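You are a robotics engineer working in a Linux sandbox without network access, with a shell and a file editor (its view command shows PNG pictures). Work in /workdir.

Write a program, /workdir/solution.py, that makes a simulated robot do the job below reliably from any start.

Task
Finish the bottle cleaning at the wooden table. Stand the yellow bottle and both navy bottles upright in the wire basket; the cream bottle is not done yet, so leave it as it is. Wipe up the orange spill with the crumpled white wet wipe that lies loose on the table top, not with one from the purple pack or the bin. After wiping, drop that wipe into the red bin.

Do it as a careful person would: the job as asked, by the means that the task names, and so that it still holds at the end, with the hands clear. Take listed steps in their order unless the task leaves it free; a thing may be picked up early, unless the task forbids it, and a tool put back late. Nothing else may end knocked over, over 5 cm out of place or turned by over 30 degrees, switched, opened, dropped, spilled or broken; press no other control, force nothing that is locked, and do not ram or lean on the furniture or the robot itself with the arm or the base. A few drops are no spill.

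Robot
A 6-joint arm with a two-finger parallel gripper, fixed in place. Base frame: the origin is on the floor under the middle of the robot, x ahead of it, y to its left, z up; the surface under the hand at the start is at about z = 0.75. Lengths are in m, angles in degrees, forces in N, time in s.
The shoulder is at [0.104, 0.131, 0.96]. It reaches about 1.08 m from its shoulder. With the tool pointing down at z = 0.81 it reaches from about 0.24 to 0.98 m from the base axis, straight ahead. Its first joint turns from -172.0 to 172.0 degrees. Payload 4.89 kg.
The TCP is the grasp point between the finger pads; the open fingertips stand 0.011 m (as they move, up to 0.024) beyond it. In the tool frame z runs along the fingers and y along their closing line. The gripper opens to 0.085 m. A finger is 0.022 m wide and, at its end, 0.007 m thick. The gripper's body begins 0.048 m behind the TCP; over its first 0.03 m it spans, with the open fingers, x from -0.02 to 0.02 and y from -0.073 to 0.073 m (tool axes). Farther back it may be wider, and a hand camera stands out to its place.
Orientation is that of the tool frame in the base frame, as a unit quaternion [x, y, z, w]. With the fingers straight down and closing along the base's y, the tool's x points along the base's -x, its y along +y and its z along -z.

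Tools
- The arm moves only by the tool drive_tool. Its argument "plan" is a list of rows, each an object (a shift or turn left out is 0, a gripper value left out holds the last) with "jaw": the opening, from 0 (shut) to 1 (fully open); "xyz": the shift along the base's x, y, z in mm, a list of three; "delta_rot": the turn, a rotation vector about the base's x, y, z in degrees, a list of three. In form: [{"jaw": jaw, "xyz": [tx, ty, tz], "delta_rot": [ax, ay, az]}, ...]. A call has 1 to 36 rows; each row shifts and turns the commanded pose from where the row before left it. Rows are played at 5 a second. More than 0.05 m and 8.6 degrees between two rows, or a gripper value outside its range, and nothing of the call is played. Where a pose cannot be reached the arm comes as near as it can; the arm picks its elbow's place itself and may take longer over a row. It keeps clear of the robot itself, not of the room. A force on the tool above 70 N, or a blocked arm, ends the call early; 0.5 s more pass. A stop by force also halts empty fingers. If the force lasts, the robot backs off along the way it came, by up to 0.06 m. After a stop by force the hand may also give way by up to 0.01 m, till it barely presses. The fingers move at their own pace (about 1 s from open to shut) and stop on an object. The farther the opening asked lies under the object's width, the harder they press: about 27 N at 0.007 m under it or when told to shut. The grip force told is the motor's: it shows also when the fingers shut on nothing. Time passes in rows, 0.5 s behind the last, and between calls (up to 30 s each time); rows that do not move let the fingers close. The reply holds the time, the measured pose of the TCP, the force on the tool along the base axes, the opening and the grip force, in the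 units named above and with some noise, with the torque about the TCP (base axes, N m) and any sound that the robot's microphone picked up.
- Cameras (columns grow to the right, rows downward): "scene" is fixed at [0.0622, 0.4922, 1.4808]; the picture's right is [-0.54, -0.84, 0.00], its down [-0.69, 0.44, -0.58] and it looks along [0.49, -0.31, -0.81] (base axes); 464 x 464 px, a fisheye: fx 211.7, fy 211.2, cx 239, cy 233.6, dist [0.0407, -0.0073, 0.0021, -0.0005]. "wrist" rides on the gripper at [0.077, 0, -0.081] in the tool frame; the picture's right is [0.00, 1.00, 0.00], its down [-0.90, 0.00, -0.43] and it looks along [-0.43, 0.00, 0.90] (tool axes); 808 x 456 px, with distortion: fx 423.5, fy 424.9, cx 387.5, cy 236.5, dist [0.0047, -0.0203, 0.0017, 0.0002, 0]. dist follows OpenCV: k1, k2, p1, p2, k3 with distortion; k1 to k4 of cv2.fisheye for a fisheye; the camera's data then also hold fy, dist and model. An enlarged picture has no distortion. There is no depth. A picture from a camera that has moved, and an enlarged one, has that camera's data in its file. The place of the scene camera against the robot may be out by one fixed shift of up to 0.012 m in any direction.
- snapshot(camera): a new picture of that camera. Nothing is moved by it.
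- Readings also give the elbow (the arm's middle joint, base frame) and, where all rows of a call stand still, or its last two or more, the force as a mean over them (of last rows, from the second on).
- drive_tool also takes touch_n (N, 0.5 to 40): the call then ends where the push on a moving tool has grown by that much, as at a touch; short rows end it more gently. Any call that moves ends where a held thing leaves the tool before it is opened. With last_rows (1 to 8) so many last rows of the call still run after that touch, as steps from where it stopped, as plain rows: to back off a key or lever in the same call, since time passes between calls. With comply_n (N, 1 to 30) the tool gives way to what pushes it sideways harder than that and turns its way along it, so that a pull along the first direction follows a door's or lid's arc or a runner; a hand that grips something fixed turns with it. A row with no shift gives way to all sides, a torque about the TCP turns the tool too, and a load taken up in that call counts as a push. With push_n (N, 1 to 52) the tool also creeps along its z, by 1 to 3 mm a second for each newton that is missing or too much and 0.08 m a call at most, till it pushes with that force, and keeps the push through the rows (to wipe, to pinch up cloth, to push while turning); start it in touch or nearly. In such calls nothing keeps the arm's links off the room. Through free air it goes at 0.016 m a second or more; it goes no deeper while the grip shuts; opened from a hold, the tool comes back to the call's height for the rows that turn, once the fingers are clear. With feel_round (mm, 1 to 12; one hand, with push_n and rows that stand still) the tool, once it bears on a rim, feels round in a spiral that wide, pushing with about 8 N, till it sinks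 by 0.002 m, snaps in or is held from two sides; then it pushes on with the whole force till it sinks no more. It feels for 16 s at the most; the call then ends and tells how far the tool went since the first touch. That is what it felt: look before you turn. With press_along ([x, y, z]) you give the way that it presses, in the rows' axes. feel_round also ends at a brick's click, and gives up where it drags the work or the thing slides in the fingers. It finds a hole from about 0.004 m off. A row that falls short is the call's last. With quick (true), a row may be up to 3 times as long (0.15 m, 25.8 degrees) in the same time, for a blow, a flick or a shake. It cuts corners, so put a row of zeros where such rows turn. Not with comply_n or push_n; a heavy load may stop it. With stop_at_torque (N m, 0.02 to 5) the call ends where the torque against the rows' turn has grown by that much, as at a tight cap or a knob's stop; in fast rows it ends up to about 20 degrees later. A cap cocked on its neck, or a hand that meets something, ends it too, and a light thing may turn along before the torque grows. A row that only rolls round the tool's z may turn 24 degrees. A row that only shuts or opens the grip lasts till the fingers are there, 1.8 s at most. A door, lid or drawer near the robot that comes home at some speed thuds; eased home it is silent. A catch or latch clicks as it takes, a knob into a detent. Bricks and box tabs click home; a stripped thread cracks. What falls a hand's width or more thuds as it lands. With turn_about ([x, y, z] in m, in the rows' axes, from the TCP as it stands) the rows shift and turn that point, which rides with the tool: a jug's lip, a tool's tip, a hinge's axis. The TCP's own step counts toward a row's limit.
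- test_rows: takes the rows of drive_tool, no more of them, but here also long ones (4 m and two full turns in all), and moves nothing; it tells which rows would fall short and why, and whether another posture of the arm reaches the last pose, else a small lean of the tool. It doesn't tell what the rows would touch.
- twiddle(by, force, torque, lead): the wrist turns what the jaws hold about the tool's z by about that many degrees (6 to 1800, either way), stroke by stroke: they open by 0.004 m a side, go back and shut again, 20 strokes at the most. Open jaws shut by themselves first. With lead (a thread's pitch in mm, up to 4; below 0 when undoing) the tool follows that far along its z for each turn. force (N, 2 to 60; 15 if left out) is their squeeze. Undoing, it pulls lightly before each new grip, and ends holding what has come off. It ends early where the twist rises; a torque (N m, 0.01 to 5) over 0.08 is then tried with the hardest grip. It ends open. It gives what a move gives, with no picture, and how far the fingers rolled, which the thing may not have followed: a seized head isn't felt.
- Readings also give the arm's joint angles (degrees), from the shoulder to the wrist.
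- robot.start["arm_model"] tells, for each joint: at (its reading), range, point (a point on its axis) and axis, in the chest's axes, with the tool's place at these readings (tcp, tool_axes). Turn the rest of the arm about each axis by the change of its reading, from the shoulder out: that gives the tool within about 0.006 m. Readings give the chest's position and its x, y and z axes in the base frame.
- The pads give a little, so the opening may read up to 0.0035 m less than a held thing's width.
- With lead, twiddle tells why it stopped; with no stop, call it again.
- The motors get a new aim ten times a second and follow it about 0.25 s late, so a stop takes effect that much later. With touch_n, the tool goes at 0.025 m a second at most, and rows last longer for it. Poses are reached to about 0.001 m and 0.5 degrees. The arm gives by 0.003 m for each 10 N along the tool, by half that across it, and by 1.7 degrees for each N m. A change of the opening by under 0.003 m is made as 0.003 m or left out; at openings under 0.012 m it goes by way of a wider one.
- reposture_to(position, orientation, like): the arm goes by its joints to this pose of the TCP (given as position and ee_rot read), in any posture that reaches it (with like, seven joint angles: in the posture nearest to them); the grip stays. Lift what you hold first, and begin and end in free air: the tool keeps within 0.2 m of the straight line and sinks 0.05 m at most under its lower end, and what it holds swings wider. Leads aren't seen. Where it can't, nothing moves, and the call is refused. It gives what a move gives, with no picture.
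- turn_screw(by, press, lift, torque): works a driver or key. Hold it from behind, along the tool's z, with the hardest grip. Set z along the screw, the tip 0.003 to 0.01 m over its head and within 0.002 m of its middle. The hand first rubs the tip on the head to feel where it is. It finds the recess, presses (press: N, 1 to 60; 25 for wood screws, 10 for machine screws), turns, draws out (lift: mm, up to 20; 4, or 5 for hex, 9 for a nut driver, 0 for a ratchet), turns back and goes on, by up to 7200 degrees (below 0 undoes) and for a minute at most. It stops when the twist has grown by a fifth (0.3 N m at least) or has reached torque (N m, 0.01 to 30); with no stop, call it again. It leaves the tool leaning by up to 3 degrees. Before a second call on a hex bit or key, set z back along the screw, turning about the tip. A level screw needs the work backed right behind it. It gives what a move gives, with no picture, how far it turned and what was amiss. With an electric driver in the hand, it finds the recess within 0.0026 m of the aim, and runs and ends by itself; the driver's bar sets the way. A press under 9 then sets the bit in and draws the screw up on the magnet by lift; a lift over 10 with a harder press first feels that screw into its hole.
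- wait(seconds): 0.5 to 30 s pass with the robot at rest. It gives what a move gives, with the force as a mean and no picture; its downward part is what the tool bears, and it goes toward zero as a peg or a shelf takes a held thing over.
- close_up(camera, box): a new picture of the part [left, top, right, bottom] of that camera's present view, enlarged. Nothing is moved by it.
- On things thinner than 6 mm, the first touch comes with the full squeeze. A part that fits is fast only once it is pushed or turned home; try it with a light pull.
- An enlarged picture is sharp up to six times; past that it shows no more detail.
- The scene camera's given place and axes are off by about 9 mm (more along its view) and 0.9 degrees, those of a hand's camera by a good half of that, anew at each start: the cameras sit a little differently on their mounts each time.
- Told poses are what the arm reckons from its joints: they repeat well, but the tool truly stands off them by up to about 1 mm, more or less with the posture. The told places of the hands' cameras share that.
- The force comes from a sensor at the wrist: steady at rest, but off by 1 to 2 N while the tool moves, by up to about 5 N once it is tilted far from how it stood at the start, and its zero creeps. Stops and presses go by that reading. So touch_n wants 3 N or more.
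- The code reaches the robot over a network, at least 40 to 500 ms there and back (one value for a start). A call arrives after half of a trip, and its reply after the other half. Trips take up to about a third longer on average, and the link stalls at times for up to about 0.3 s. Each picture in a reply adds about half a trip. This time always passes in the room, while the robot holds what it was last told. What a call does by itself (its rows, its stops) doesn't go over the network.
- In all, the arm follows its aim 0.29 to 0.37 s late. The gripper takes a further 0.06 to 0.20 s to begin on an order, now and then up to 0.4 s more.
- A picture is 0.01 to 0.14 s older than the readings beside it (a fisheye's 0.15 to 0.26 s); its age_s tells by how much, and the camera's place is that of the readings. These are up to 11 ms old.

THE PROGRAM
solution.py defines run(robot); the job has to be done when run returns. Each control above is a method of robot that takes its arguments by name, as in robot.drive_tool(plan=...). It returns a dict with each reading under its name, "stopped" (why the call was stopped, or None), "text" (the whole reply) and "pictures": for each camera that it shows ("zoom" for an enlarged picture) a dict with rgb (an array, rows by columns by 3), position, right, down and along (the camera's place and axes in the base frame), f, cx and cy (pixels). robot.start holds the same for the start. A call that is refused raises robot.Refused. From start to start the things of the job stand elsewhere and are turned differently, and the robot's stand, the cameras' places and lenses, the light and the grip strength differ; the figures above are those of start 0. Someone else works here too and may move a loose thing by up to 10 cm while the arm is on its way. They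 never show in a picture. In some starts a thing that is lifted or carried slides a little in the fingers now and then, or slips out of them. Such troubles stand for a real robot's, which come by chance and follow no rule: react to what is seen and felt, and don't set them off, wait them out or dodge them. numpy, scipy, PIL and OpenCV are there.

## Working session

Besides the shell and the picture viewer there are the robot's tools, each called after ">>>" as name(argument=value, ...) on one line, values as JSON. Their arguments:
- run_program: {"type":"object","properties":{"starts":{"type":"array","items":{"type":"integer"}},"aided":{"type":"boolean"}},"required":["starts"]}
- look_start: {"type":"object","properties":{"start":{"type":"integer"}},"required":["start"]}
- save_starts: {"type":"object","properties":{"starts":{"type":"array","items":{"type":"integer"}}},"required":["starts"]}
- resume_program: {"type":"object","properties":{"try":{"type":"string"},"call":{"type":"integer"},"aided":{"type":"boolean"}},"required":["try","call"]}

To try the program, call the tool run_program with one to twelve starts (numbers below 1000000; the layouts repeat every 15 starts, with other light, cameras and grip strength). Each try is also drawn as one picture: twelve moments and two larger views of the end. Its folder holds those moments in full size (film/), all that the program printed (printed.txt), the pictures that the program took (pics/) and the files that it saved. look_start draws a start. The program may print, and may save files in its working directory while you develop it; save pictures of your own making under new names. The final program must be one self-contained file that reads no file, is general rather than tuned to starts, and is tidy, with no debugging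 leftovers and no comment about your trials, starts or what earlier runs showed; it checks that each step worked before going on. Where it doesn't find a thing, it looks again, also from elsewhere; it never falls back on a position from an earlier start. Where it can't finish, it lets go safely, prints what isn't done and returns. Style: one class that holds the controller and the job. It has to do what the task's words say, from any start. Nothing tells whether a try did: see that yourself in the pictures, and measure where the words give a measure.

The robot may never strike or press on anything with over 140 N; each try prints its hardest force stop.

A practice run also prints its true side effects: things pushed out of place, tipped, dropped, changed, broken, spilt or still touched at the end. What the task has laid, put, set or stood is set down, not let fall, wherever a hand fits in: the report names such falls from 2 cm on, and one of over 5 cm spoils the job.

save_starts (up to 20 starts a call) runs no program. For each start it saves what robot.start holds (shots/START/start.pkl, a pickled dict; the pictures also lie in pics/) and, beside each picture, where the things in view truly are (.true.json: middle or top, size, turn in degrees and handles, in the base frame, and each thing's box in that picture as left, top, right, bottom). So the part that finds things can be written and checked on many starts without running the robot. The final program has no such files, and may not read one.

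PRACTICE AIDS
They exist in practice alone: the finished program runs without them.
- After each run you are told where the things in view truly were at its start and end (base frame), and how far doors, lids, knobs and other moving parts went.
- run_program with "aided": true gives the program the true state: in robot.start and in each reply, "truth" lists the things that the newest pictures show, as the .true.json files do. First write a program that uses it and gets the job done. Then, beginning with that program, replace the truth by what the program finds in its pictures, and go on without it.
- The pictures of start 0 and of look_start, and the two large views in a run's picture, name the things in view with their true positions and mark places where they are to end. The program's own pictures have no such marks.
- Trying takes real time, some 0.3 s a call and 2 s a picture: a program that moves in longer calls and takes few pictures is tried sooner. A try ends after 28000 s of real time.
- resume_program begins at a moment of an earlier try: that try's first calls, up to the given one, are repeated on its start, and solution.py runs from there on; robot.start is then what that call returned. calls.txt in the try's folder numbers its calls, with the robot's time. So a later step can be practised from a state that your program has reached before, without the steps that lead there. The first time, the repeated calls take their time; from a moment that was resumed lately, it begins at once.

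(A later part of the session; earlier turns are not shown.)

View /workdir/runs/002_start0/film.png

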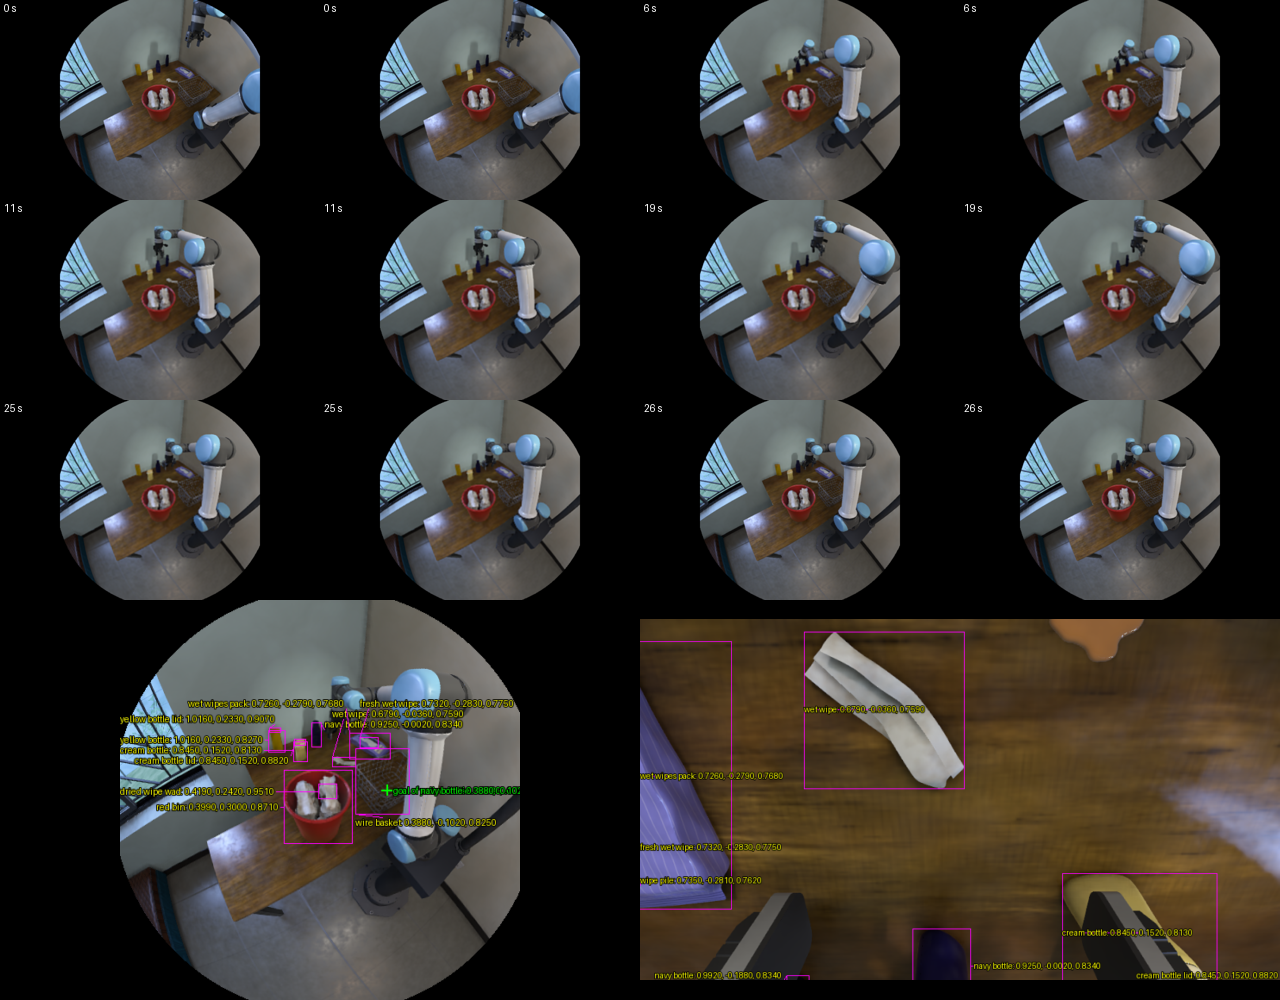

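```bash
cd /workdir; cat > dev/tile.py <<'E'
import sys,cv2,numpy as np,os
def tile(files,out,cols=2,w=808,h=456):
    ims=[]
    for f in files:
        a=cv2.imread(f) if isinstance(f,str) else f
        s=min(w/a.shape[1],h/a.shape[0]); a=cv2.resize(a,None,fx=s,fy=s,interpolation=cv2.INTER_AREA if s<1 else cv2.INTER_CUBIC)
        b=np.zeros((h,w,3),np.uint8); b[:min(h,a.shape[0]),:min(w,a.shape[1])]=a[:h,:w]
        if isinstance(f,str): cv2.putText(b,os.path.basename(f)[:-4],(5,20),0,.6,(0,255,255),2)
        ims.append(b)
    while len(ims)%cols: ims.append(np.zeros_like(ims[0]))
    cv2.imwrite(out,np.vstack([np.hstack(ims[i:i+cols]) for i in range(0,len(ims),cols)]))
if __name__=='__main__':
    cols=int(os.environ.get('C',2)); w=int(os.environ.get('W',808))
    tile(sys.argv[2:],sys.argv[1],cols,w,int(w*456/808))
E
cd runs/002_start0/pics; python3 ../../../dev/tile.py ../../../dev/a.png 002_wrist.png 004_wrist.png 007_wrist.png 012_wrist.png 014_wrist.png 016_wrist.png 020_wrist.png 022_wrist.png; python3 -c "
import cv2,numpy as np
a=cv2.imread('008_zoom.png');b=cv2.imread('017_zoom.png');print(a.shape);cv2.imwrite('/workdir/dev/b.png',cv2.resize(np.hstack([a,b]),None,fx=2,fy=2))"; cat 008_zoom.json; grep -o "^{'stopped.\{300\}" ../printed.txt
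```

```text
(464, 464, 3)
{"position": [0.0622, 0.4922, 1.4808], "right": [-0.5375, -0.8433, 0.0], "down": [-0.685, 0.4366, -0.5832], "along": [0.4918, -0.3135, -0.8123], "f": 508.1, "cx": 179.0, "cy": 472.5, "age_s": 0.228}{'stopped': None, 'text': 'would fall short: row 1 (row 1: joint 3 at its end (1 is at the shoulder); short by 0.247 m and 0.0 degrees; no clear posture reaches the last pose from here)', 'would fall short': 'row 1 (row 1: joint 3 at its end (1 is at the shoulder); short by 0.247 m and 0.0 degrees; no clear 
```

View /workdir/dev/a.png

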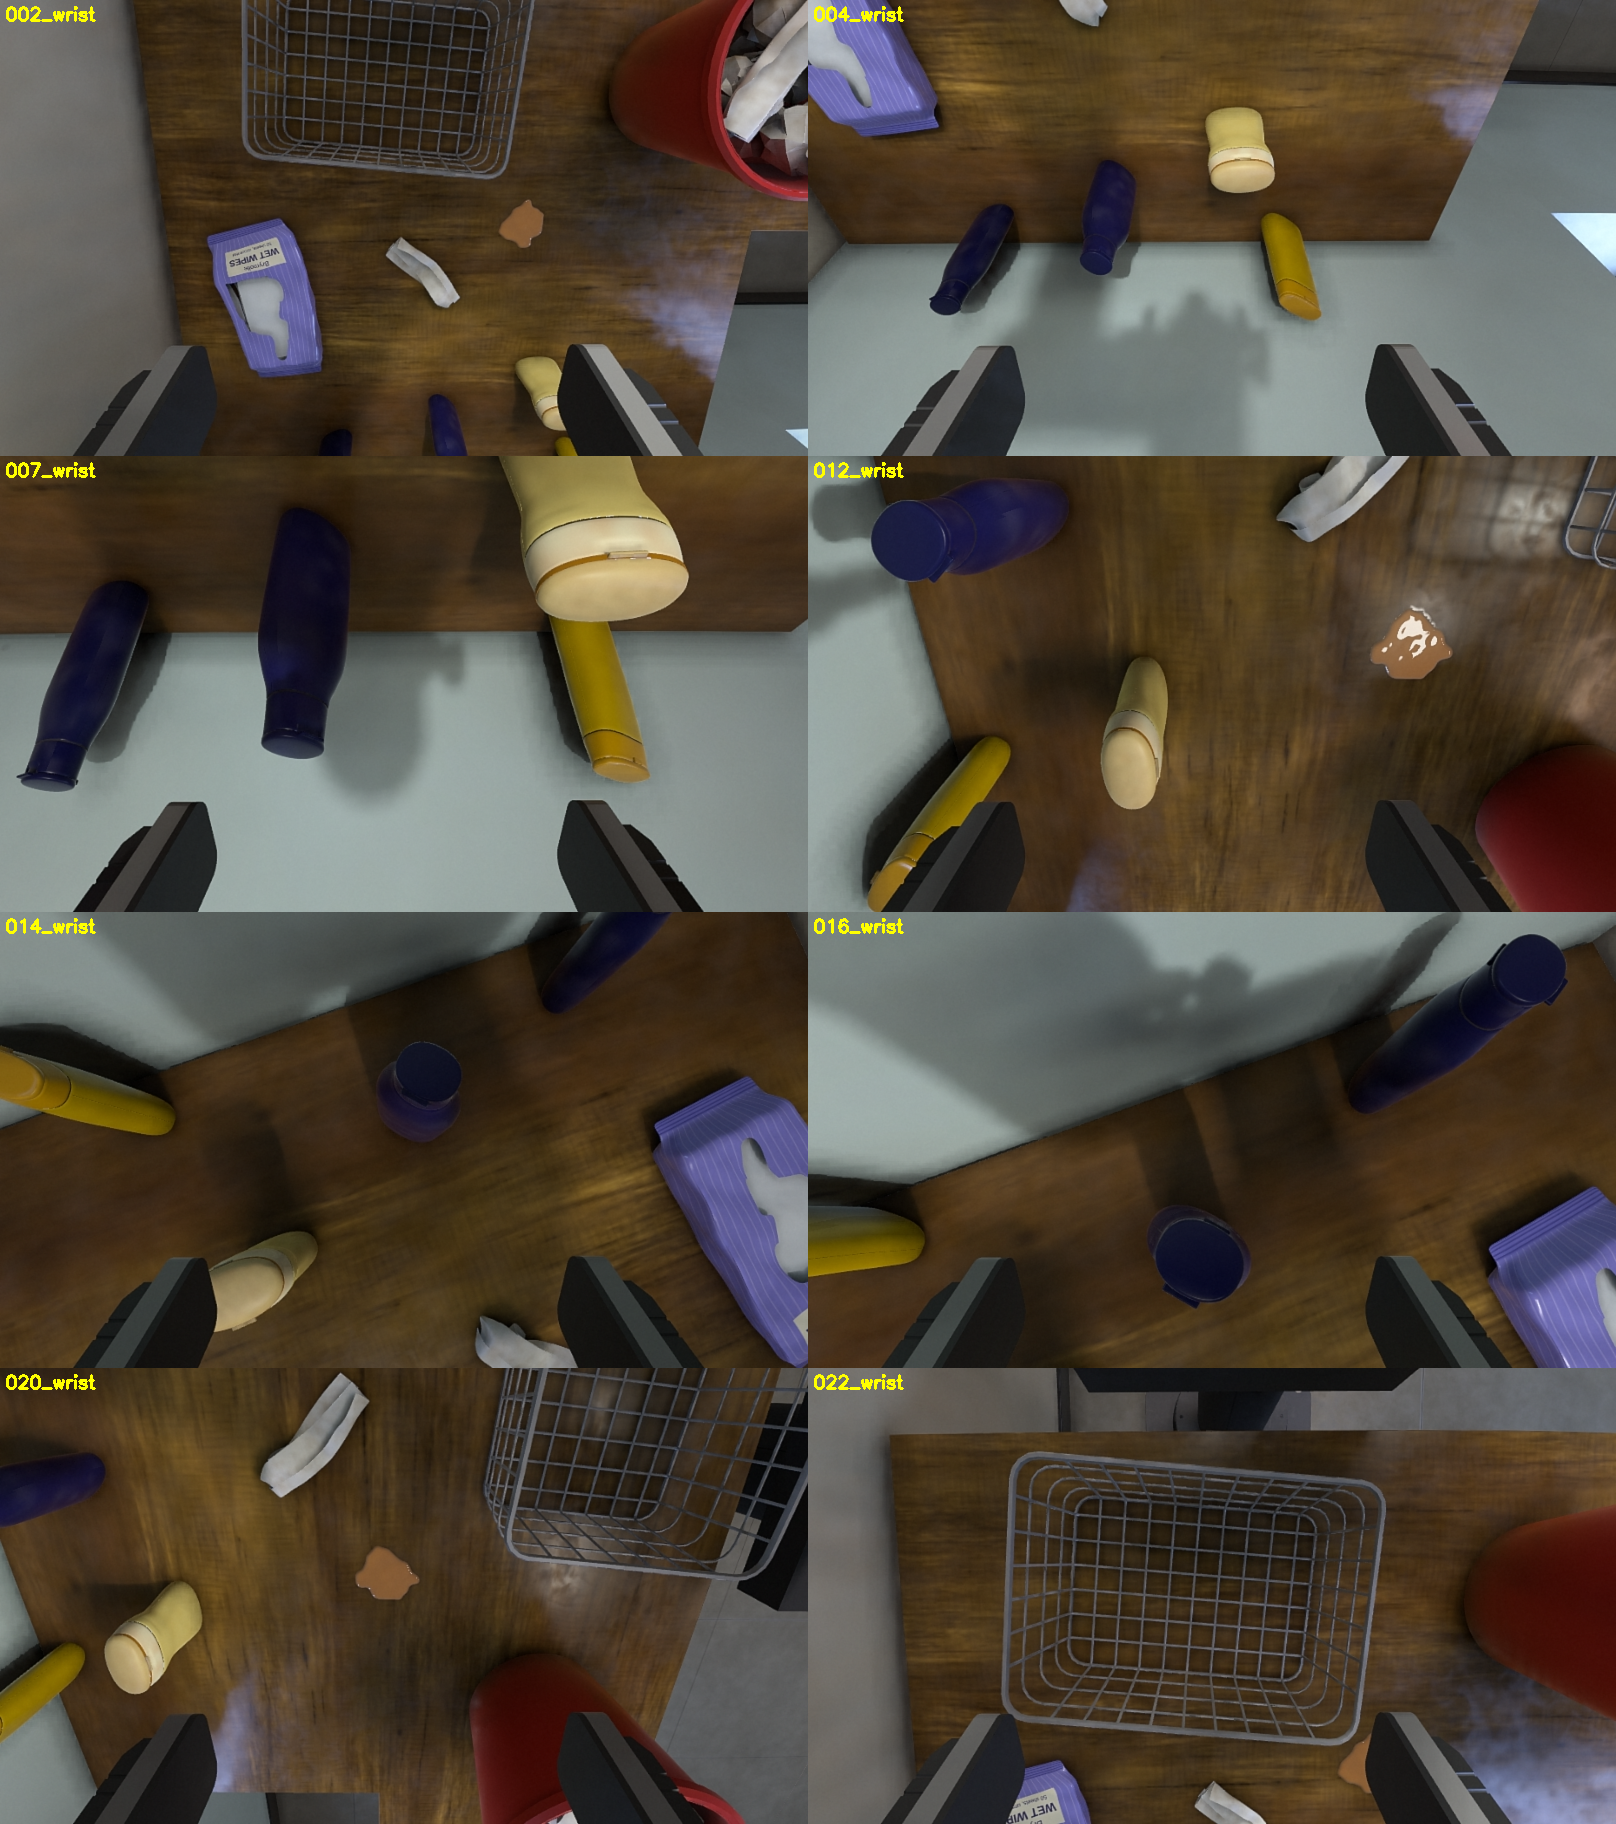

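View /workdir/dev/b.png

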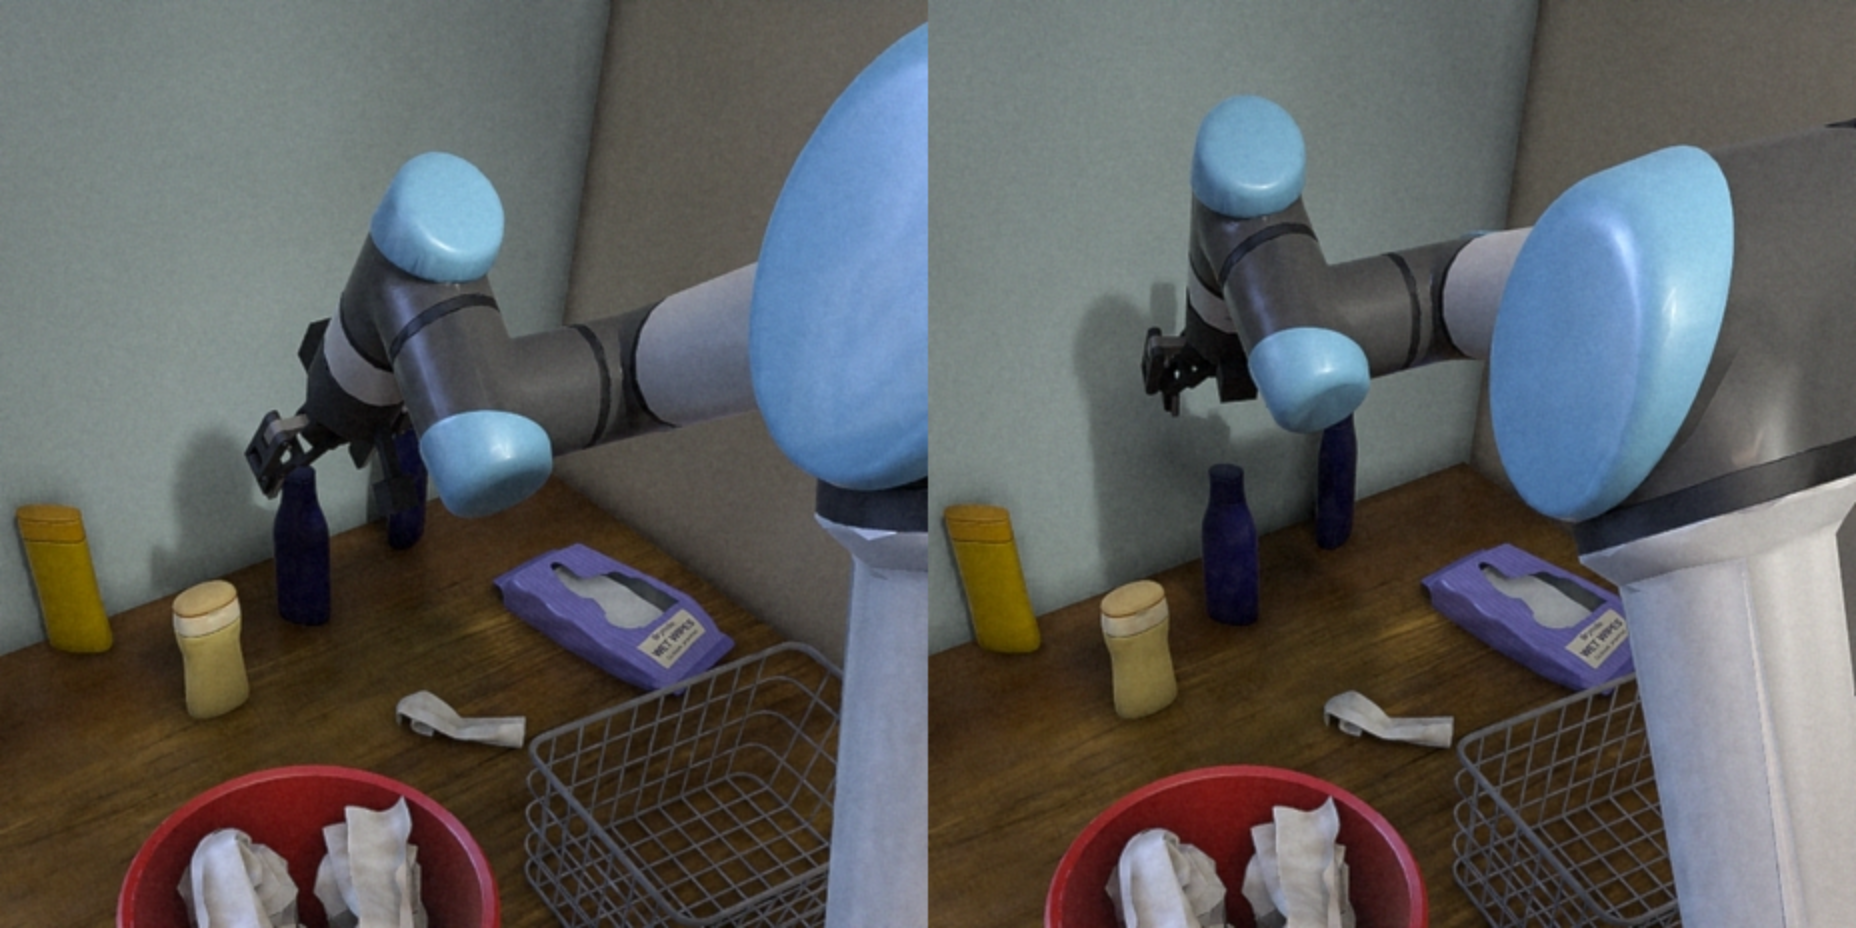

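```bash
cd /workdir; cat > dev/base.py <<'E'
import numpy as np, pickle, os, time, sys, cv2
from scipy.spatial.transform import Rotation as Ro
np.set_printoptions(precision=4,suppress=True,linewidth=150)
R0=np.diag([-1.,1,-1])
def rot(psi,th): return Ro.from_euler('ZY',[psi,-th],degrees=True).as_matrix()@R0
def brief(o):
    return {k:o.get(k) for k in ('t','stopped','position','force','mean force','moment','opening','finger_force','sound') if o.get(k) is not None}
class B:
    def __init__(s,r):
        s.r=r; s.last=r.start; s.log=[]
        if 'position' not in s.last: s.last=r.wait(seconds=.5)
        R=Ro.from_quat(s.last['ee_rot']).as_matrix()@R0
        a=Ro.from_matrix(R).as_euler('ZYX',degrees=True)
        s.pose=np.r_[s.last['position'],a[0],-a[1]]
    def go(s,*pose,jaw=None,step=.045,still=0,**kw):
        pose=np.array(pose,float); s.pose[:3]=s.last['position']; d=pose-s.pose
        n=int(max(np.linalg.norm(d[:3])/step,np.hypot(d[3],d[4])/7.5))+1
        rows=[];p=np.array(s.last['position']);R=Ro.from_quat(s.last['ee_rot']).as_matrix()
        for k in range(1,n+1+still):
            q=s.pose+d*min(1,k/n);Q=rot(*q[3:])
            row={'xyz':((q[:3]-p)*1000).tolist(),'delta_rot':np.degrees(Ro.from_matrix(Q@R.T).as_rotvec()).tolist()}
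            if jaw is not None: row['jaw']=jaw
            rows.append(row);p=q[:3];R=Q
        for k in range(0,len(rows),36):
            s.last=s.r.drive_tool(plan=rows[k:k+36],**kw)
        s.pose=pose
        s.show('GO %s'%pose)
    def show(s,tag):
        known=('t','stopped','position','force','mean force','moment','opening','finger_force','text','ee_rot','joint angles','elbow','chest position','chest axes','truth','pictures',"joints allow a turn about the tool's z of")
        print(tag,brief(s.last),{k:v for k,v in s.last.items() if k not in known})
    def rows(s,rows,**kw):
        s.last=s.r.drive_tool(plan=rows,**kw); s.show('ROWS')
    def snap(s,cam='wrist'):
        o=s.r.snapshot(camera=cam); s.log.append(o); return o
    def truth(s,name):
        return [t for t in s.last.get('truth',[]) if t['name']==name]
def ray(p,uv):
    K=np.array([[p['f'],0,p['cx']],[0,p.get('fy',p['f']),p['cy']],[0,0,1]])
    n=cv2.undistortPoints(np.array(uv,float).reshape(-1,1,2),K,np.array(p.get('dist',[0]*5),float)).reshape(-1,2)
    return n[:,:1]*np.array(p['right'])+n[:,1:]*np.array(p['down'])+np.array(p['along'])
def onz(p,uv,z=.75):
    d=ray(p,uv);c=np.array(p['position']);return c+d*((z-c[2])/d[:,2:])
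def proj(p,X):
    d=np.array(X,float).reshape(-1,3)-p['position'];z=d@np.array(p['along'])
    return np.c_[p['cx']+p['f']*(d@np.array(p['right']))/z,p['cy']+p.get('fy',p['f'])*(d@np.array(p['down']))/z]
E
python3 -c "
import sys;sys.path.insert(0,'dev')
from base import *
import json
p=json.load(open('runs/002_start0/pics/002_wrist.json'));print(onz(p,[[522,223],[498,228],[544,215],[525,198],[520,248],[170,300],[140,50],[740,260]]))
p=json.load(open('runs/002_start0/pics/020_wrist.json'));print(onz(p,[[386,1574-1368]]))
p=json.load(open('runs/002_start0/pics/004_wrist.json'));print(onz(p,[[40,243],[620,240]]))
"
cat > solution.py <<'E'
import sys; sys.path.insert(0,'/workdir/dev')
from base import *
def zoom(b,X,half=40):
    p=b.r.start['pictures']['scene']
    d=np.array(X)-p['position'];x,y,z=d@p['right'],d@p['down'],d@p['along'];r=np.hypot(x,y);t=np.arctan2(r,z);t*=1+.04*t*t
    u,v=p['cx']+p['f']*t*x/r,p['cy']+p['f']*t*y/r
    b.r.close_up(camera='scene',box=[int(u-half),int(v-half),int(u+half),int(v+half)])
def run(robot):
    b=B(robot)
    w=b.truth('wet wipe')[0];c=np.array(w['centre']);print(w)
    sp=c+[-.067,.151,0]
    psi=45
    b.go(c[0],c[1],1.0,psi,0,jaw=.8);b.snap()
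    b.go(c[0],c[1],.82,psi,0);b.snap()
    b.go(c[0],c[1],.785,psi,0,step=.01)
    b.go(c[0],c[1],.755,psi,0,touch_n=4,step=.004);b.snap();zoom(b,c)
    z=b.last['position'][2]
    b.go(c[0],c[1],z+.012,psi,0)
    b.rows([{'jaw':0}]*6);b.snap();zoom(b,c)
    b.go(c[0],c[1],.86,psi,0,step=.015);b.snap();zoom(b,c);print(b.truth('wet wipe'))
    b.go(sp[0],sp[1],.86,psi,0,step=.02);b.snap()
    b.go(sp[0],sp[1],.79,psi,0,step=.02)
    b.go(sp[0],sp[1],.755,psi,0,touch_n=4,step=.004);b.snap();zoom(b,sp);print(b.truth('wet wipe'))
    for k in range(2):
        b.rows([{'xyz':[10,10,0]}]*3+[{'xyz':[-10,-10,0]}]*6+[{'xyz':[10,10,0]}]*3,push_n=6);b.snap();zoom(b,sp);print(b.truth('wet wipe'))
        b.go(sp[0],sp[1],.9,psi,0,step=.02);b.snap();zoom(b,sp);print(b.truth('wet wipe'))
        b.go(sp[0],sp[1],.79,psi,0,step=.02)
        b.go(sp[0],sp[1],.755,psi,0,touch_n=4,step=.004)
    b.go(sp[0],sp[1],.95,psi,0,step=.02);b.snap()
E
```

```text
[[ 0.5942  0.1095  0.75  ]
 [ 0.6024  0.0726  0.75  ]
 [ 0.5814  0.1426  0.75  ]
 [ 0.5548  0.1107  0.75  ]
 [ 0.6349  0.1098  0.75  ]
 [ 0.7246 -0.4582  0.75  ]
 [ 0.3441 -0.4501  0.75  ]
 [ 0.654   0.4671  0.75  ]]
[[0.6008 0.1062 0.75  ]]
[[ 1.045  -0.4539  0.75  ]
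 [ 1.0412  0.4697  0.75  ]]
```

```bash
cd /workdir; sed -i 's/sp=c+\[-.067,.151,0\]/sp=c+[-.081,.144,0]/' solution.py
```

```text
(no output)
```

>>> run_program(starts=[0], aided=true)

```text
start 0: the program ran to its end; ended at 42 s after 39 calls; force stops 0; side effects: wipe is still touched; picture: runs/003_start0/film.png
truly, at the start (base frame, m): yellow bottle middle [1.016, 0.233, 0.827], turned 52.0 degrees; basket top [0.388, -0.102, 0.755], turned -95.0 degrees; navy bottle middle [0.925, -0.002, 0.834], turned -139.0 degrees; navy bottle middle [0.992, -0.188, 0.834], turned -61.0 degrees; wet wipe middle [0.679, -0.036, 0.759], its own corners [[0.69, -0.017, 0.756], [0.725, 0.005, 0.753], [0.63, -0.083, 0.772], [0.638, -0.095, 0.75]], 27% lying open; red bin middle [0.399, 0.3, 0.871], turned 169.0 degrees; stained wipe middle [0.389, 0.26, 0.981], its own corners [[0.373, 0.269, 0.976], [0.324, 0.297, 0.98], [0.439, 0.205, 0.992], [0.454, 0.239, 0.96]], 30% lying open; dried wipe wad middle [0.419, 0.242, 0.951], turned -69.0 degrees; dried wipe wad middle [0.344, 0.28, 0.952], turned 152.0 degrees; dried wipe wad middle [0.412, 0.242, 0.908], turned -147.0 degrees; stained wipe middle [0.419, 0.34, 0.981], its own corners [[0.433, 0.33, 0.974], [0.484, 0.308, 0.977], [0.361, 0.392, 0.988], [0.347, 0.349, 0.972]], 31% lying open
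truly, at the end (base frame, m): yellow bottle middle [1.016, 0.233, 0.827], turned 52.0 degrees; basket top [0.385, -0.105, 0.755], turned -95.0 degrees; navy bottle middle [0.925, -0.002, 0.834], turned -139.0 degrees; wet wipe middle [0.605, 0.109, 0.919], its own corners [[0.612, 0.123, 0.915], [0.65, 0.128, 0.92], [0.575, 0.056, 0.904], [0.6, 0.096, 0.889]], 17% lying open; red bin middle [0.399, 0.3, 0.871], turned 169.0 degrees; dried wipe wad middle [0.419, 0.242, 0.951], turned -69.0 degrees; dried wipe wad middle [0.412, 0.242, 0.908], turned -147.0 degrees; dried wipe wad middle [0.404, 0.245, 0.864], turned -107.0 degrees; dried wipe wad middle [0.456, 0.314, 0.907], turned -110.0 degrees; dried wipe wad middle [0.457, 0.321, 0.951], turned 80.0 degrees; dried wipe wad middle [0.453, 0.302, 0.864], turned 111.0 degrees; cream bottle lid middle [0.845, 0.152, 0.882], turned to -0.0 degrees (shut 0.0, open 150.0); stained wipe middle [0.389, 0.26, 0.981], its own corners [[0.373, 0.269, 0.976], [0.324, 0.297, 0.98], [0.439, 0.205, 0.992], [0.454, 0.239, 0.96]], 30% lying open; dried wipe wad middle [0.451, 0.296, 0.82], turned 26.0 degrees; cream bottle middle [0.845, 0.152, 0.813], turned -87.0 degrees; stained wipe middle [0.419, 0.34, 0.981], its own corners [[0.433, 0.33, 0.974], [0.484, 0.308, 0.977], [0.361, 0.392, 0.988], [0.347, 0.349, 0.972]], 31% lying open
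truly, parts that move: navy bottle lid turns from 0 (shut) to 150 (open) degrees: -0 at the start, -0 to -0 on the way, -0 at the end; cream bottle lid turns from 0 (shut) to 150 (open) degrees: -0 at the start, -0 to -0 on the way, -0 at the end; navy bottle lid turns from 0 (shut) to 150 (open) degrees: -0 at the start, -0 to -0 on the way, -0 at the end; yellow bottle lid turns from 0 (shut) to 150 (open) degrees: -0 at the start, -0 to -0 on the way, -0 at the end
0.   ] {'t': 28.5, 'position': [0.5976, 0.1087, 0.7903], 'force': [0.2, 0.0, 0.0], 'moment': [0.02, 0.04, 0.02], 'opening': 0.0023, 'finger_force': 26.9} {}
GO [ 0.598  0.108  0.755 45.     0.   ] {'t': 30.3, 'stopped': "stopped in row 6: the force on the tool changed by as much as was asked; the commanded pose now lies on the row's line, as far along as the tool got", 'position': [0.5983, 0.1083, 0.777], 'force': [0.2, -0.2, 1.5], 'moment': [0.06, 0.08, 0.02], 'opening': 0.0023, 'finger_force': 27.3} {'stopped in row 6': "the force on the tool changed by as much as was asked; the commanded pose now lies on the row's line, as far along as the tool got"}
ROWS {'t': 33.4, 'position': [0.5979, 0.1076, 0.7764], 'force': [-0.9, -2.3, 5.5], 'moment': [0.09, 0.08, 0.0], 'opening': 0.0023, 'finger_force': 26.9} {}
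[{'name': 'wet wipe', 'centre': [0.606, 0.106, 0.755], 'corners': [[0.657, 0.123, 0.757], [0.635, 0.142, 0.763], [0.548, 0.063, 0.751], [0.566, 0.051, 0.75]], 'top_z': 0.776, 'own_corners': [[0.616, 0.116, 0.751], [0.654, 0.126, 0.761], [0.566, 0.051, 0.75], [0.59, 0.084, 0.75]], 'lies_open': 0.19}]
GO [ 0.598  0.108  0.9   45.     0.   ] {'t': 35.8, 'position': [0.598, 0.1088, 0.8985], 'force': [0.4, -0.9, 0.2], 'moment': [0.14, 0.05, -0.01], 'opening': 0.0023, 'finger_force': 26.4} {}
[{'name': 'wet wipe', 'centre': [0.605, 0.11, 0.867], 'corners': [[0.655, 0.123, 0.866], [0.63, 0.145, 0.871], [0.554, 0.061, 0.863], [0.574, 0.056, 0.854]], 'top_z': 0.893, 'own_corners': [[0.614, 0.123, 0.862], [0.651, 0.129, 0.867], [0.574, 0.056, 0.854], [0.597, 0.096, 0.832]], 'lies_open': 0.17}]
GO [ 0.598  0.108  0.79  45.     0.   ] {'t': 38.0, 'position': [0.5979, 0.1081, 0.7896], 'force': [0.5, -0.5, -0.3], 'moment': [0.08, 0.06, 0.01], 'opening': 0.0023, 'finger_force': 27.2} {}
GO [ 0.598  0.108  0.755 45.     0.   ] {'t': 39.7, 'stopped': "stopped in row 6: the force on the tool changed by as much as was asked; the commanded pose now lies on the row's line, as far along as the tool got", 'position': [0.5982, 0.108, 0.7774], 'force': [0.0, 0.1, 1.0], 'moment': [0.0, 0.05, 0.02], 'opening': 0.0023, 'finger_force': 26.6} {'stopped in row 6': "the force on the tool changed by as much as was asked; the commanded pose now lies on the row's line, as far along as the tool got"}
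GO [ 0.598  0.108  0.95  45.     0.   ] {'t': 42.2, 'position': [0.5982, 0.108, 0.9499], 'force': [0.2, -0.4, -0.6], 'moment': [0.06, 0.04, -0.01], 'opening': 0.0023, 'finger_force': 26.7} {}
```

```bash
cd /workdir; cut -c1-330 runs/003_start0/printed.txt | head -24; cd runs/003_start0/pics; ls | grep png | tr '\n' ' '; W=540 C=3 python3 ../../../dev/tile.py ../../../dev/a.png $(ls 0*.png | grep -v ^000)
```

```text
{'name': 'wet wipe', 'centre': [0.679, -0.036, 0.759], 'corners': [[0.734, 0.001, 0.756], [0.709, 0.015, 0.774], [0.618, -0.076, 0.752], [0.645, -0.1, 0.761]], 'top_z': 0.78, 'own_corners': [[0.69, -0.017, 0.756], [0.725, 0.005, 0.753], [0.63, -0.083, 0.772], [0.638, -0.095, 0.75]], 'lies_open': 0.27}
GO [ 0.679 -0.036  1.    45.     0.   ] {'t': 2.6, 'position': [0.6785, -0.0357, 1.0004], 'force': [0.7, -0.3, 0.3], 'moment': [0.01, 0.08, -0.01], 'opening': 0.0683, 'finger_force': 0.0} {}
GO [ 0.679 -0.036  0.82  45.     0.   ] {'t': 4.5, 'position': [0.6792, -0.0362, 0.8199], 'force': [-0.1, -0.3, 0.0], 'moment': [0.04, -0.02, 0.01], 'opening': 0.0683, 'finger_force': 0.0} {}
GO [ 0.679 -0.036  0.785 45.     0.   ] {'t': 6.1, 'position': [0.6797, -0.0361, 0.7851], 'force': [0.5, -0.5, 0.1], 'moment': [0.07, 0.06, 0.02], 'opening': 0.0683, 'finger_force': 0.0} {}
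GO [ 0.679 -0.036  0.755 45.     0.   ] {'t': 8.2, 'stopped': "stopped in row 7: the force on the tool changed by as much as was asked; the commanded pose now lies on the row's line, as far along as the tool got", 'position': [0.6793, -0.0361, 0.7663], 'force': [0.6, -1.0, 1.2], 'moment': [0.09, 0.01, 0.02], 'opening': 0.0683, '
GO [ 0.679  -0.036   0.7783 45.      0.    ] {'t': 9.4, 'position': [0.6783, -0.0355, 0.7785], 'force': [0.4, -0.6, 0.0], 'moment': [0.09, 0.05, -0.01], 'opening': 0.0683, 'finger_force': 0.0} {}
ROWS {'t': 12.3, 'position': [0.6783, -0.0356, 0.7786], 'force': [0.2, -0.7, 0.1], 'mean force': [0.29, -0.68, 0.08], 'moment': [0.09, 0.02, -0.02], 'opening': 0.0023, 'finger_force': 26.8} {}
GO [ 0.679 -0.036  0.86  45.     0.   ] {'t': 14.5, 'position': [0.6793, -0.0362, 0.8595], 'force': [0.6, -0.4, -0.3], 'moment': [0.06, 0.07, -0.02], 'opening': 0.0023, 'finger_force': 26.8} {}
[{'name': 'wet wipe', 'centre': [0.687, -0.036, 0.828], 'corners': [[0.741, -0.001, 0.845], [0.708, 0.006, 0.835], [0.625, -0.08, 0.827], [0.645, -0.094, 0.825]], 'top_z': 0.858, 'own_corners': [[0.702, -0.022, 0.821], [0.736, 0.002, 0.835], [0.645, -0.094, 0.825], [0.673, -0.074, 0.772]], 'lies_open': 0.21}]
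GO [ 0.598  0.108  0.86  45.     0.   ] {'t': 17.3, 'position': [0.5979, 0.1075, 0.8607], 'force': [0.5, -0.1, 0.1], 'moment': [0.02, 0.05, -0.01], 'opening': 0.0023, 'finger_force': 26.7} {}
GO [ 0.598  0.108  0.79  45.     0.   ] {'t': 18.9, 'position': [0.5981, 0.1076, 0.7901], 'force': [0.3, -0.1, 0.6], 'moment': [0.02, 0.02, 0.01], 'opening': 0.0023, 'finger_force': 26.7} {}
GO [ 0.598  0.108  0.755 45.     0.   ] {'t': 20.6, 'stopped': "stopped in row 6: the force on the tool changed by as much as was asked; the commanded pose now lies on the row's line, as far along as the tool got", 'position': [0.5984, 0.1077, 0.778], 'force': [0.6, -0.2, 0.6], 'moment': [0.05, 0.06, 0.01], 'opening': 0.0023, 'f
[{'name': 'wet wipe', 'centre': [0.606, 0.107, 0.757], 'corners': [[0.659, 0.134, 0.773], [0.644, 0.149, 0.764], [0.548, 0.064, 0.751], [0.58, 0.046, 0.75]], 'top_z': 0.78, 'own_corners': [[0.624, 0.122, 0.751], [0.656, 0.147, 0.761], [0.566, 0.05, 0.756], [0.57, 0.054, 0.75]], 'lies_open': 0.21}]
ROWS {'t': 24.0, 'position': [0.5977, 0.1071, 0.7773], 'force': [-1.1, -2.5, 4.8], 'moment': [0.07, 0.06, -0.01], 'opening': 0.0023, 'finger_force': 27.4} {}
[{'name': 'wet wipe', 'centre': [0.603, 0.104, 0.756], 'corners': [[0.657, 0.136, 0.762], [0.629, 0.146, 0.753], [0.545, 0.064, 0.751], [0.577, 0.044, 0.75]], 'top_z': 0.779, 'own_corners': [[0.626, 0.123, 0.753], [0.651, 0.131, 0.758], [0.565, 0.05, 0.752], [0.567, 0.051, 0.75]], 'lies_open': 0.21}]
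GO [ 0.598  0.108  0.9   45.     0.   ] {'t': 26.4, 'position': [0.598, 0.1081, 0.8975], 'force': [0.9, -0.3, -0.1], 'moment': [0.04, 0.14, -0.01], 'opening': 0.0023, 'finger_force': 26.4} {}
[{'name': 'wet wipe', 'centre': [0.606, 0.107, 0.863], 'corners': [[0.658, 0.122, 0.868], [0.63, 0.143, 0.869], [0.551, 0.06, 0.866], [0.573, 0.051, 0.86]], 'top_z': 0.893, 'own_corners': [[0.622, 0.124, 0.856], [0.652, 0.128, 0.861], [0.573, 0.051, 0.86], [0.594, 0.086, 0.807]], 'lies_open': 0.17}]
GO [ 0.598  0.108  0.79  45.     0.   ] {'t': 28.5, 'position': [0.5976, 0.1087, 0.7903], 'force': [0.2, 0.0, 0.0], 'moment': [0.02, 0.04, 0.02], 'opening': 0.0023, 'finger_force': 26.9} {}
GO [ 0.598  0.108  0.755 45.     0.   ] {'t': 30.3, 'stopped': "stopped in row 6: the force on the tool changed by as much as was asked; the commanded pose now lies on the row's line, as far along as the tool got", 'position': [0.5983, 0.1083, 0.777], 'force': [0.2, -0.2, 1.5], 'moment': [0.06, 0.08, 0.02], 'opening': 0.0023, 'f
ROWS {'t': 33.4, 'position': [0.5979, 0.1076, 0.7764], 'force': [-0.9, -2.3, 5.5], 'moment': [0.09, 0.08, 0.0], 'opening': 0.0023, 'finger_force': 26.9} {}
[{'name': 'wet wipe', 'centre': [0.606, 0.106, 0.755], 'corners': [[0.657, 0.123, 0.757], [0.635, 0.142, 0.763], [0.548, 0.063, 0.751], [0.566, 0.051, 0.75]], 'top_z': 0.776, 'own_corners': [[0.616, 0.116, 0.751], [0.654, 0.126, 0.761], [0.566, 0.051, 0.75], [0.59, 0.084, 0.75]], 'lies_open': 0.19}]
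GO [ 0.598  0.108  0.9   45.     0.   ] {'t': 35.8, 'position': [0.598, 0.1088, 0.8985], 'force': [0.4, -0.9, 0.2], 'moment': [0.14, 0.05, -0.01], 'opening': 0.0023, 'finger_force': 26.4} {}
[{'name': 'wet wipe', 'centre': [0.605, 0.11, 0.867], 'corners': [[0.655, 0.123, 0.866], [0.63, 0.145, 0.871], [0.554, 0.061, 0.863], [0.574, 0.056, 0.854]], 'top_z': 0.893, 'own_corners': [[0.614, 0.123, 0.862], [0.651, 0.129, 0.867], [0.574, 0.056, 0.854], [0.597, 0.096, 0.832]], 'lies_open': 0.17}]
GO [ 0.598  0.108  0.79  45.     0.   ] {'t': 38.0, 'position': [0.5979, 0.1081, 0.7896], 'force': [0.5, -0.5, -0.3], 'moment': [0.08, 0.06, 0.01], 'opening': 0.0023, 'finger_force': 27.2} {}
000_scene.png 000_wrist.png 002_wrist.png 004_wrist.png 008_wrist.png 009_zoom.png 013_wrist.png 014_zoom.png 016_wrist.png 017_zoom.png 019_wrist.png 023_wrist.png 024_zoom.png 027_wrist.png 028_zoom.png 030_wrist.png 031_zoom.png 036_wrist.png 037_zoom.png 040_wrist.png 041_zoom.png 046_wrist.png 
```

View /workdir/dev/a.png

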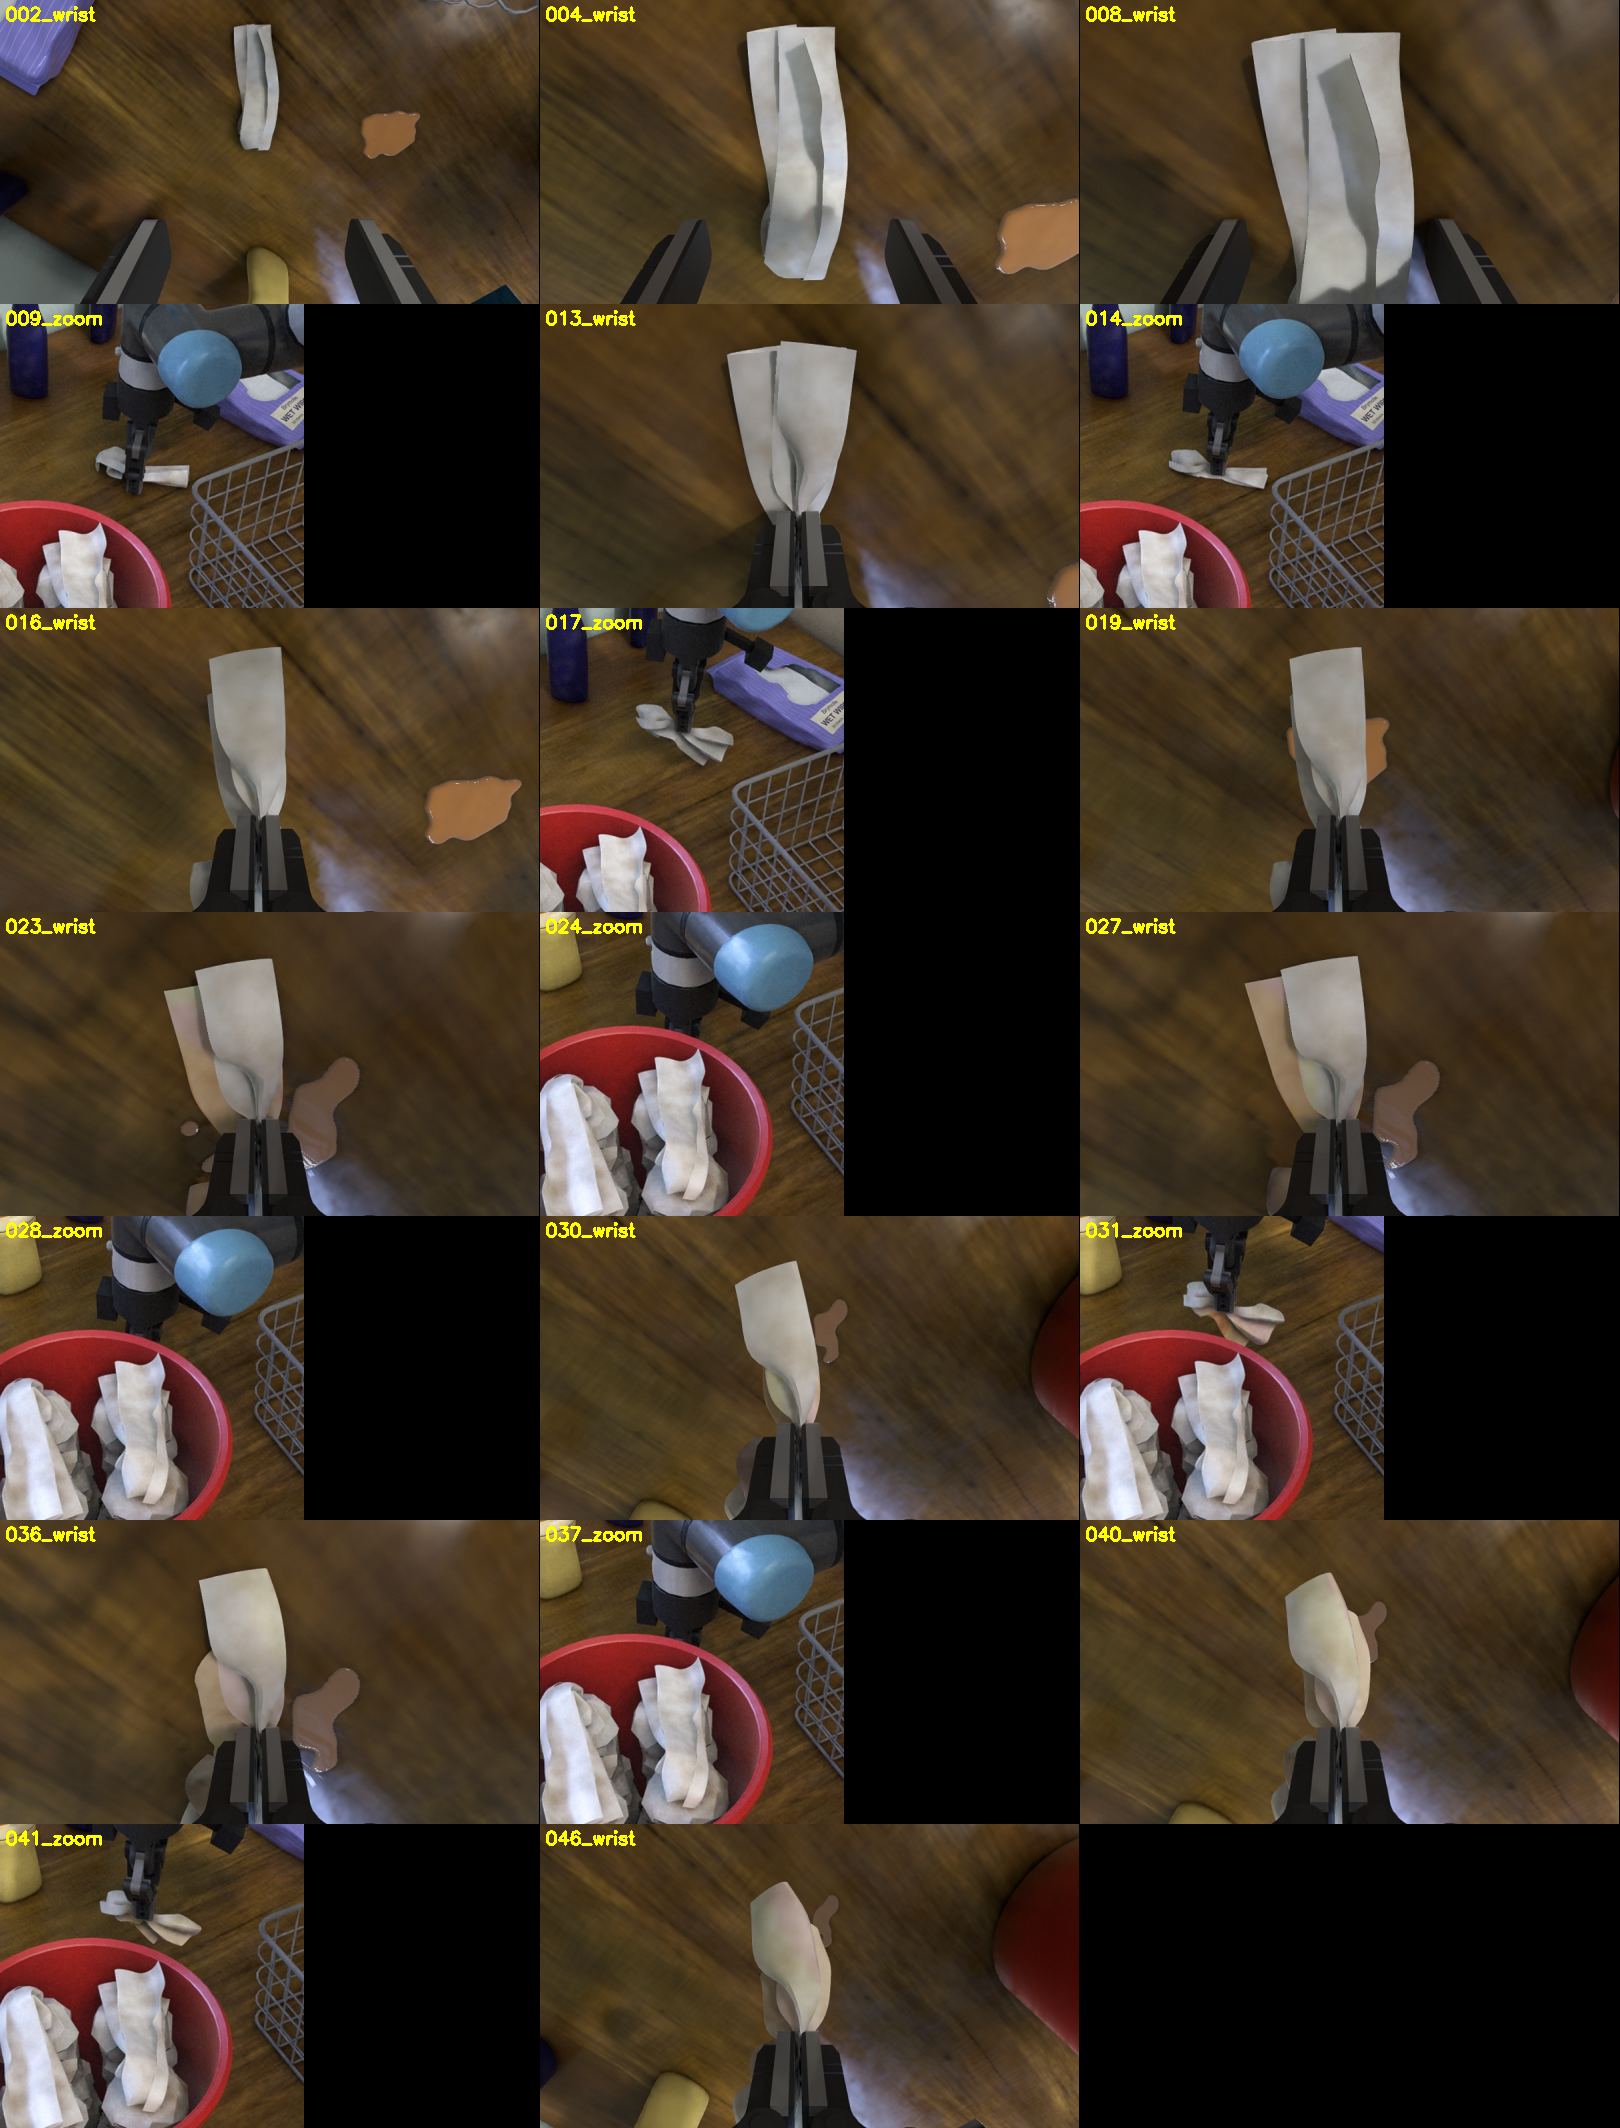

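```bash
cd /workdir; ls -l --time-style=full-iso runs/003_start0 runs/002_start0 | cut -c30-; cat > solution.py <<'E'
import sys; sys.path.insert(0,'/workdir/dev')
from base import *
def zoom(b,X,half=40):
    p=b.r.start['pictures']['scene']
    d=np.array(X)-p['position'];x,y,z=d@p['right'],d@p['down'],d@p['along'];r=np.hypot(x,y);t=np.arctan2(r,z);t*=1+.04*t*t
    u,v=p['cx']+p['f']*t*x/r,p['cy']+p['f']*t*y/r
    o=b.r.close_up(camera='scene',box=[int(u-half),int(v-half),int(u+half),int(v+half)]);b.log.append((b.last,o))
def run(robot):
    b=B(robot)
    X=np.array([.55,-.05,1.38])
    for psi,jaw in ((30,1),(120,1),(120,.5),(120,0),(-60,1),(-150,1)):
        b.go(*X,psi,0,jaw=jaw,still=5);zoom(b,X+[0,0,.09],60); b.snap()
    pickle.dump(b.log,open('log.pkl','wb'))
E
```

```text
 437 1970-01-01 00:00:00.000000000 +0000 calls.txt
4096 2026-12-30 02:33:04.353078262 +0000 film
8602 1970-01-01 00:00:00.000000000 +0000 film.png
4442 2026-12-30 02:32:59.881078463 +0000 log.pkl
4096 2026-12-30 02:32:59.066703298 +0000 pics
1864 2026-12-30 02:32:59.849078464 +0000 printed.txt
1890 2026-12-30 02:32:34.577125039 +0000 solution.py



61 1970-01-01 00:00:00.000000000 +0000 calls.txt
96 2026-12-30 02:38:40.013063188 +0000 film
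31 1970-01-01 00:00:00.000000000 +0000 film.png
96 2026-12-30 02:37:44.498932139 +0000 pics
48 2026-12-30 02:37:43.461065727 +0000 printed.txt
97 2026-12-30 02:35:23.640376889 +0000 solution.py
```

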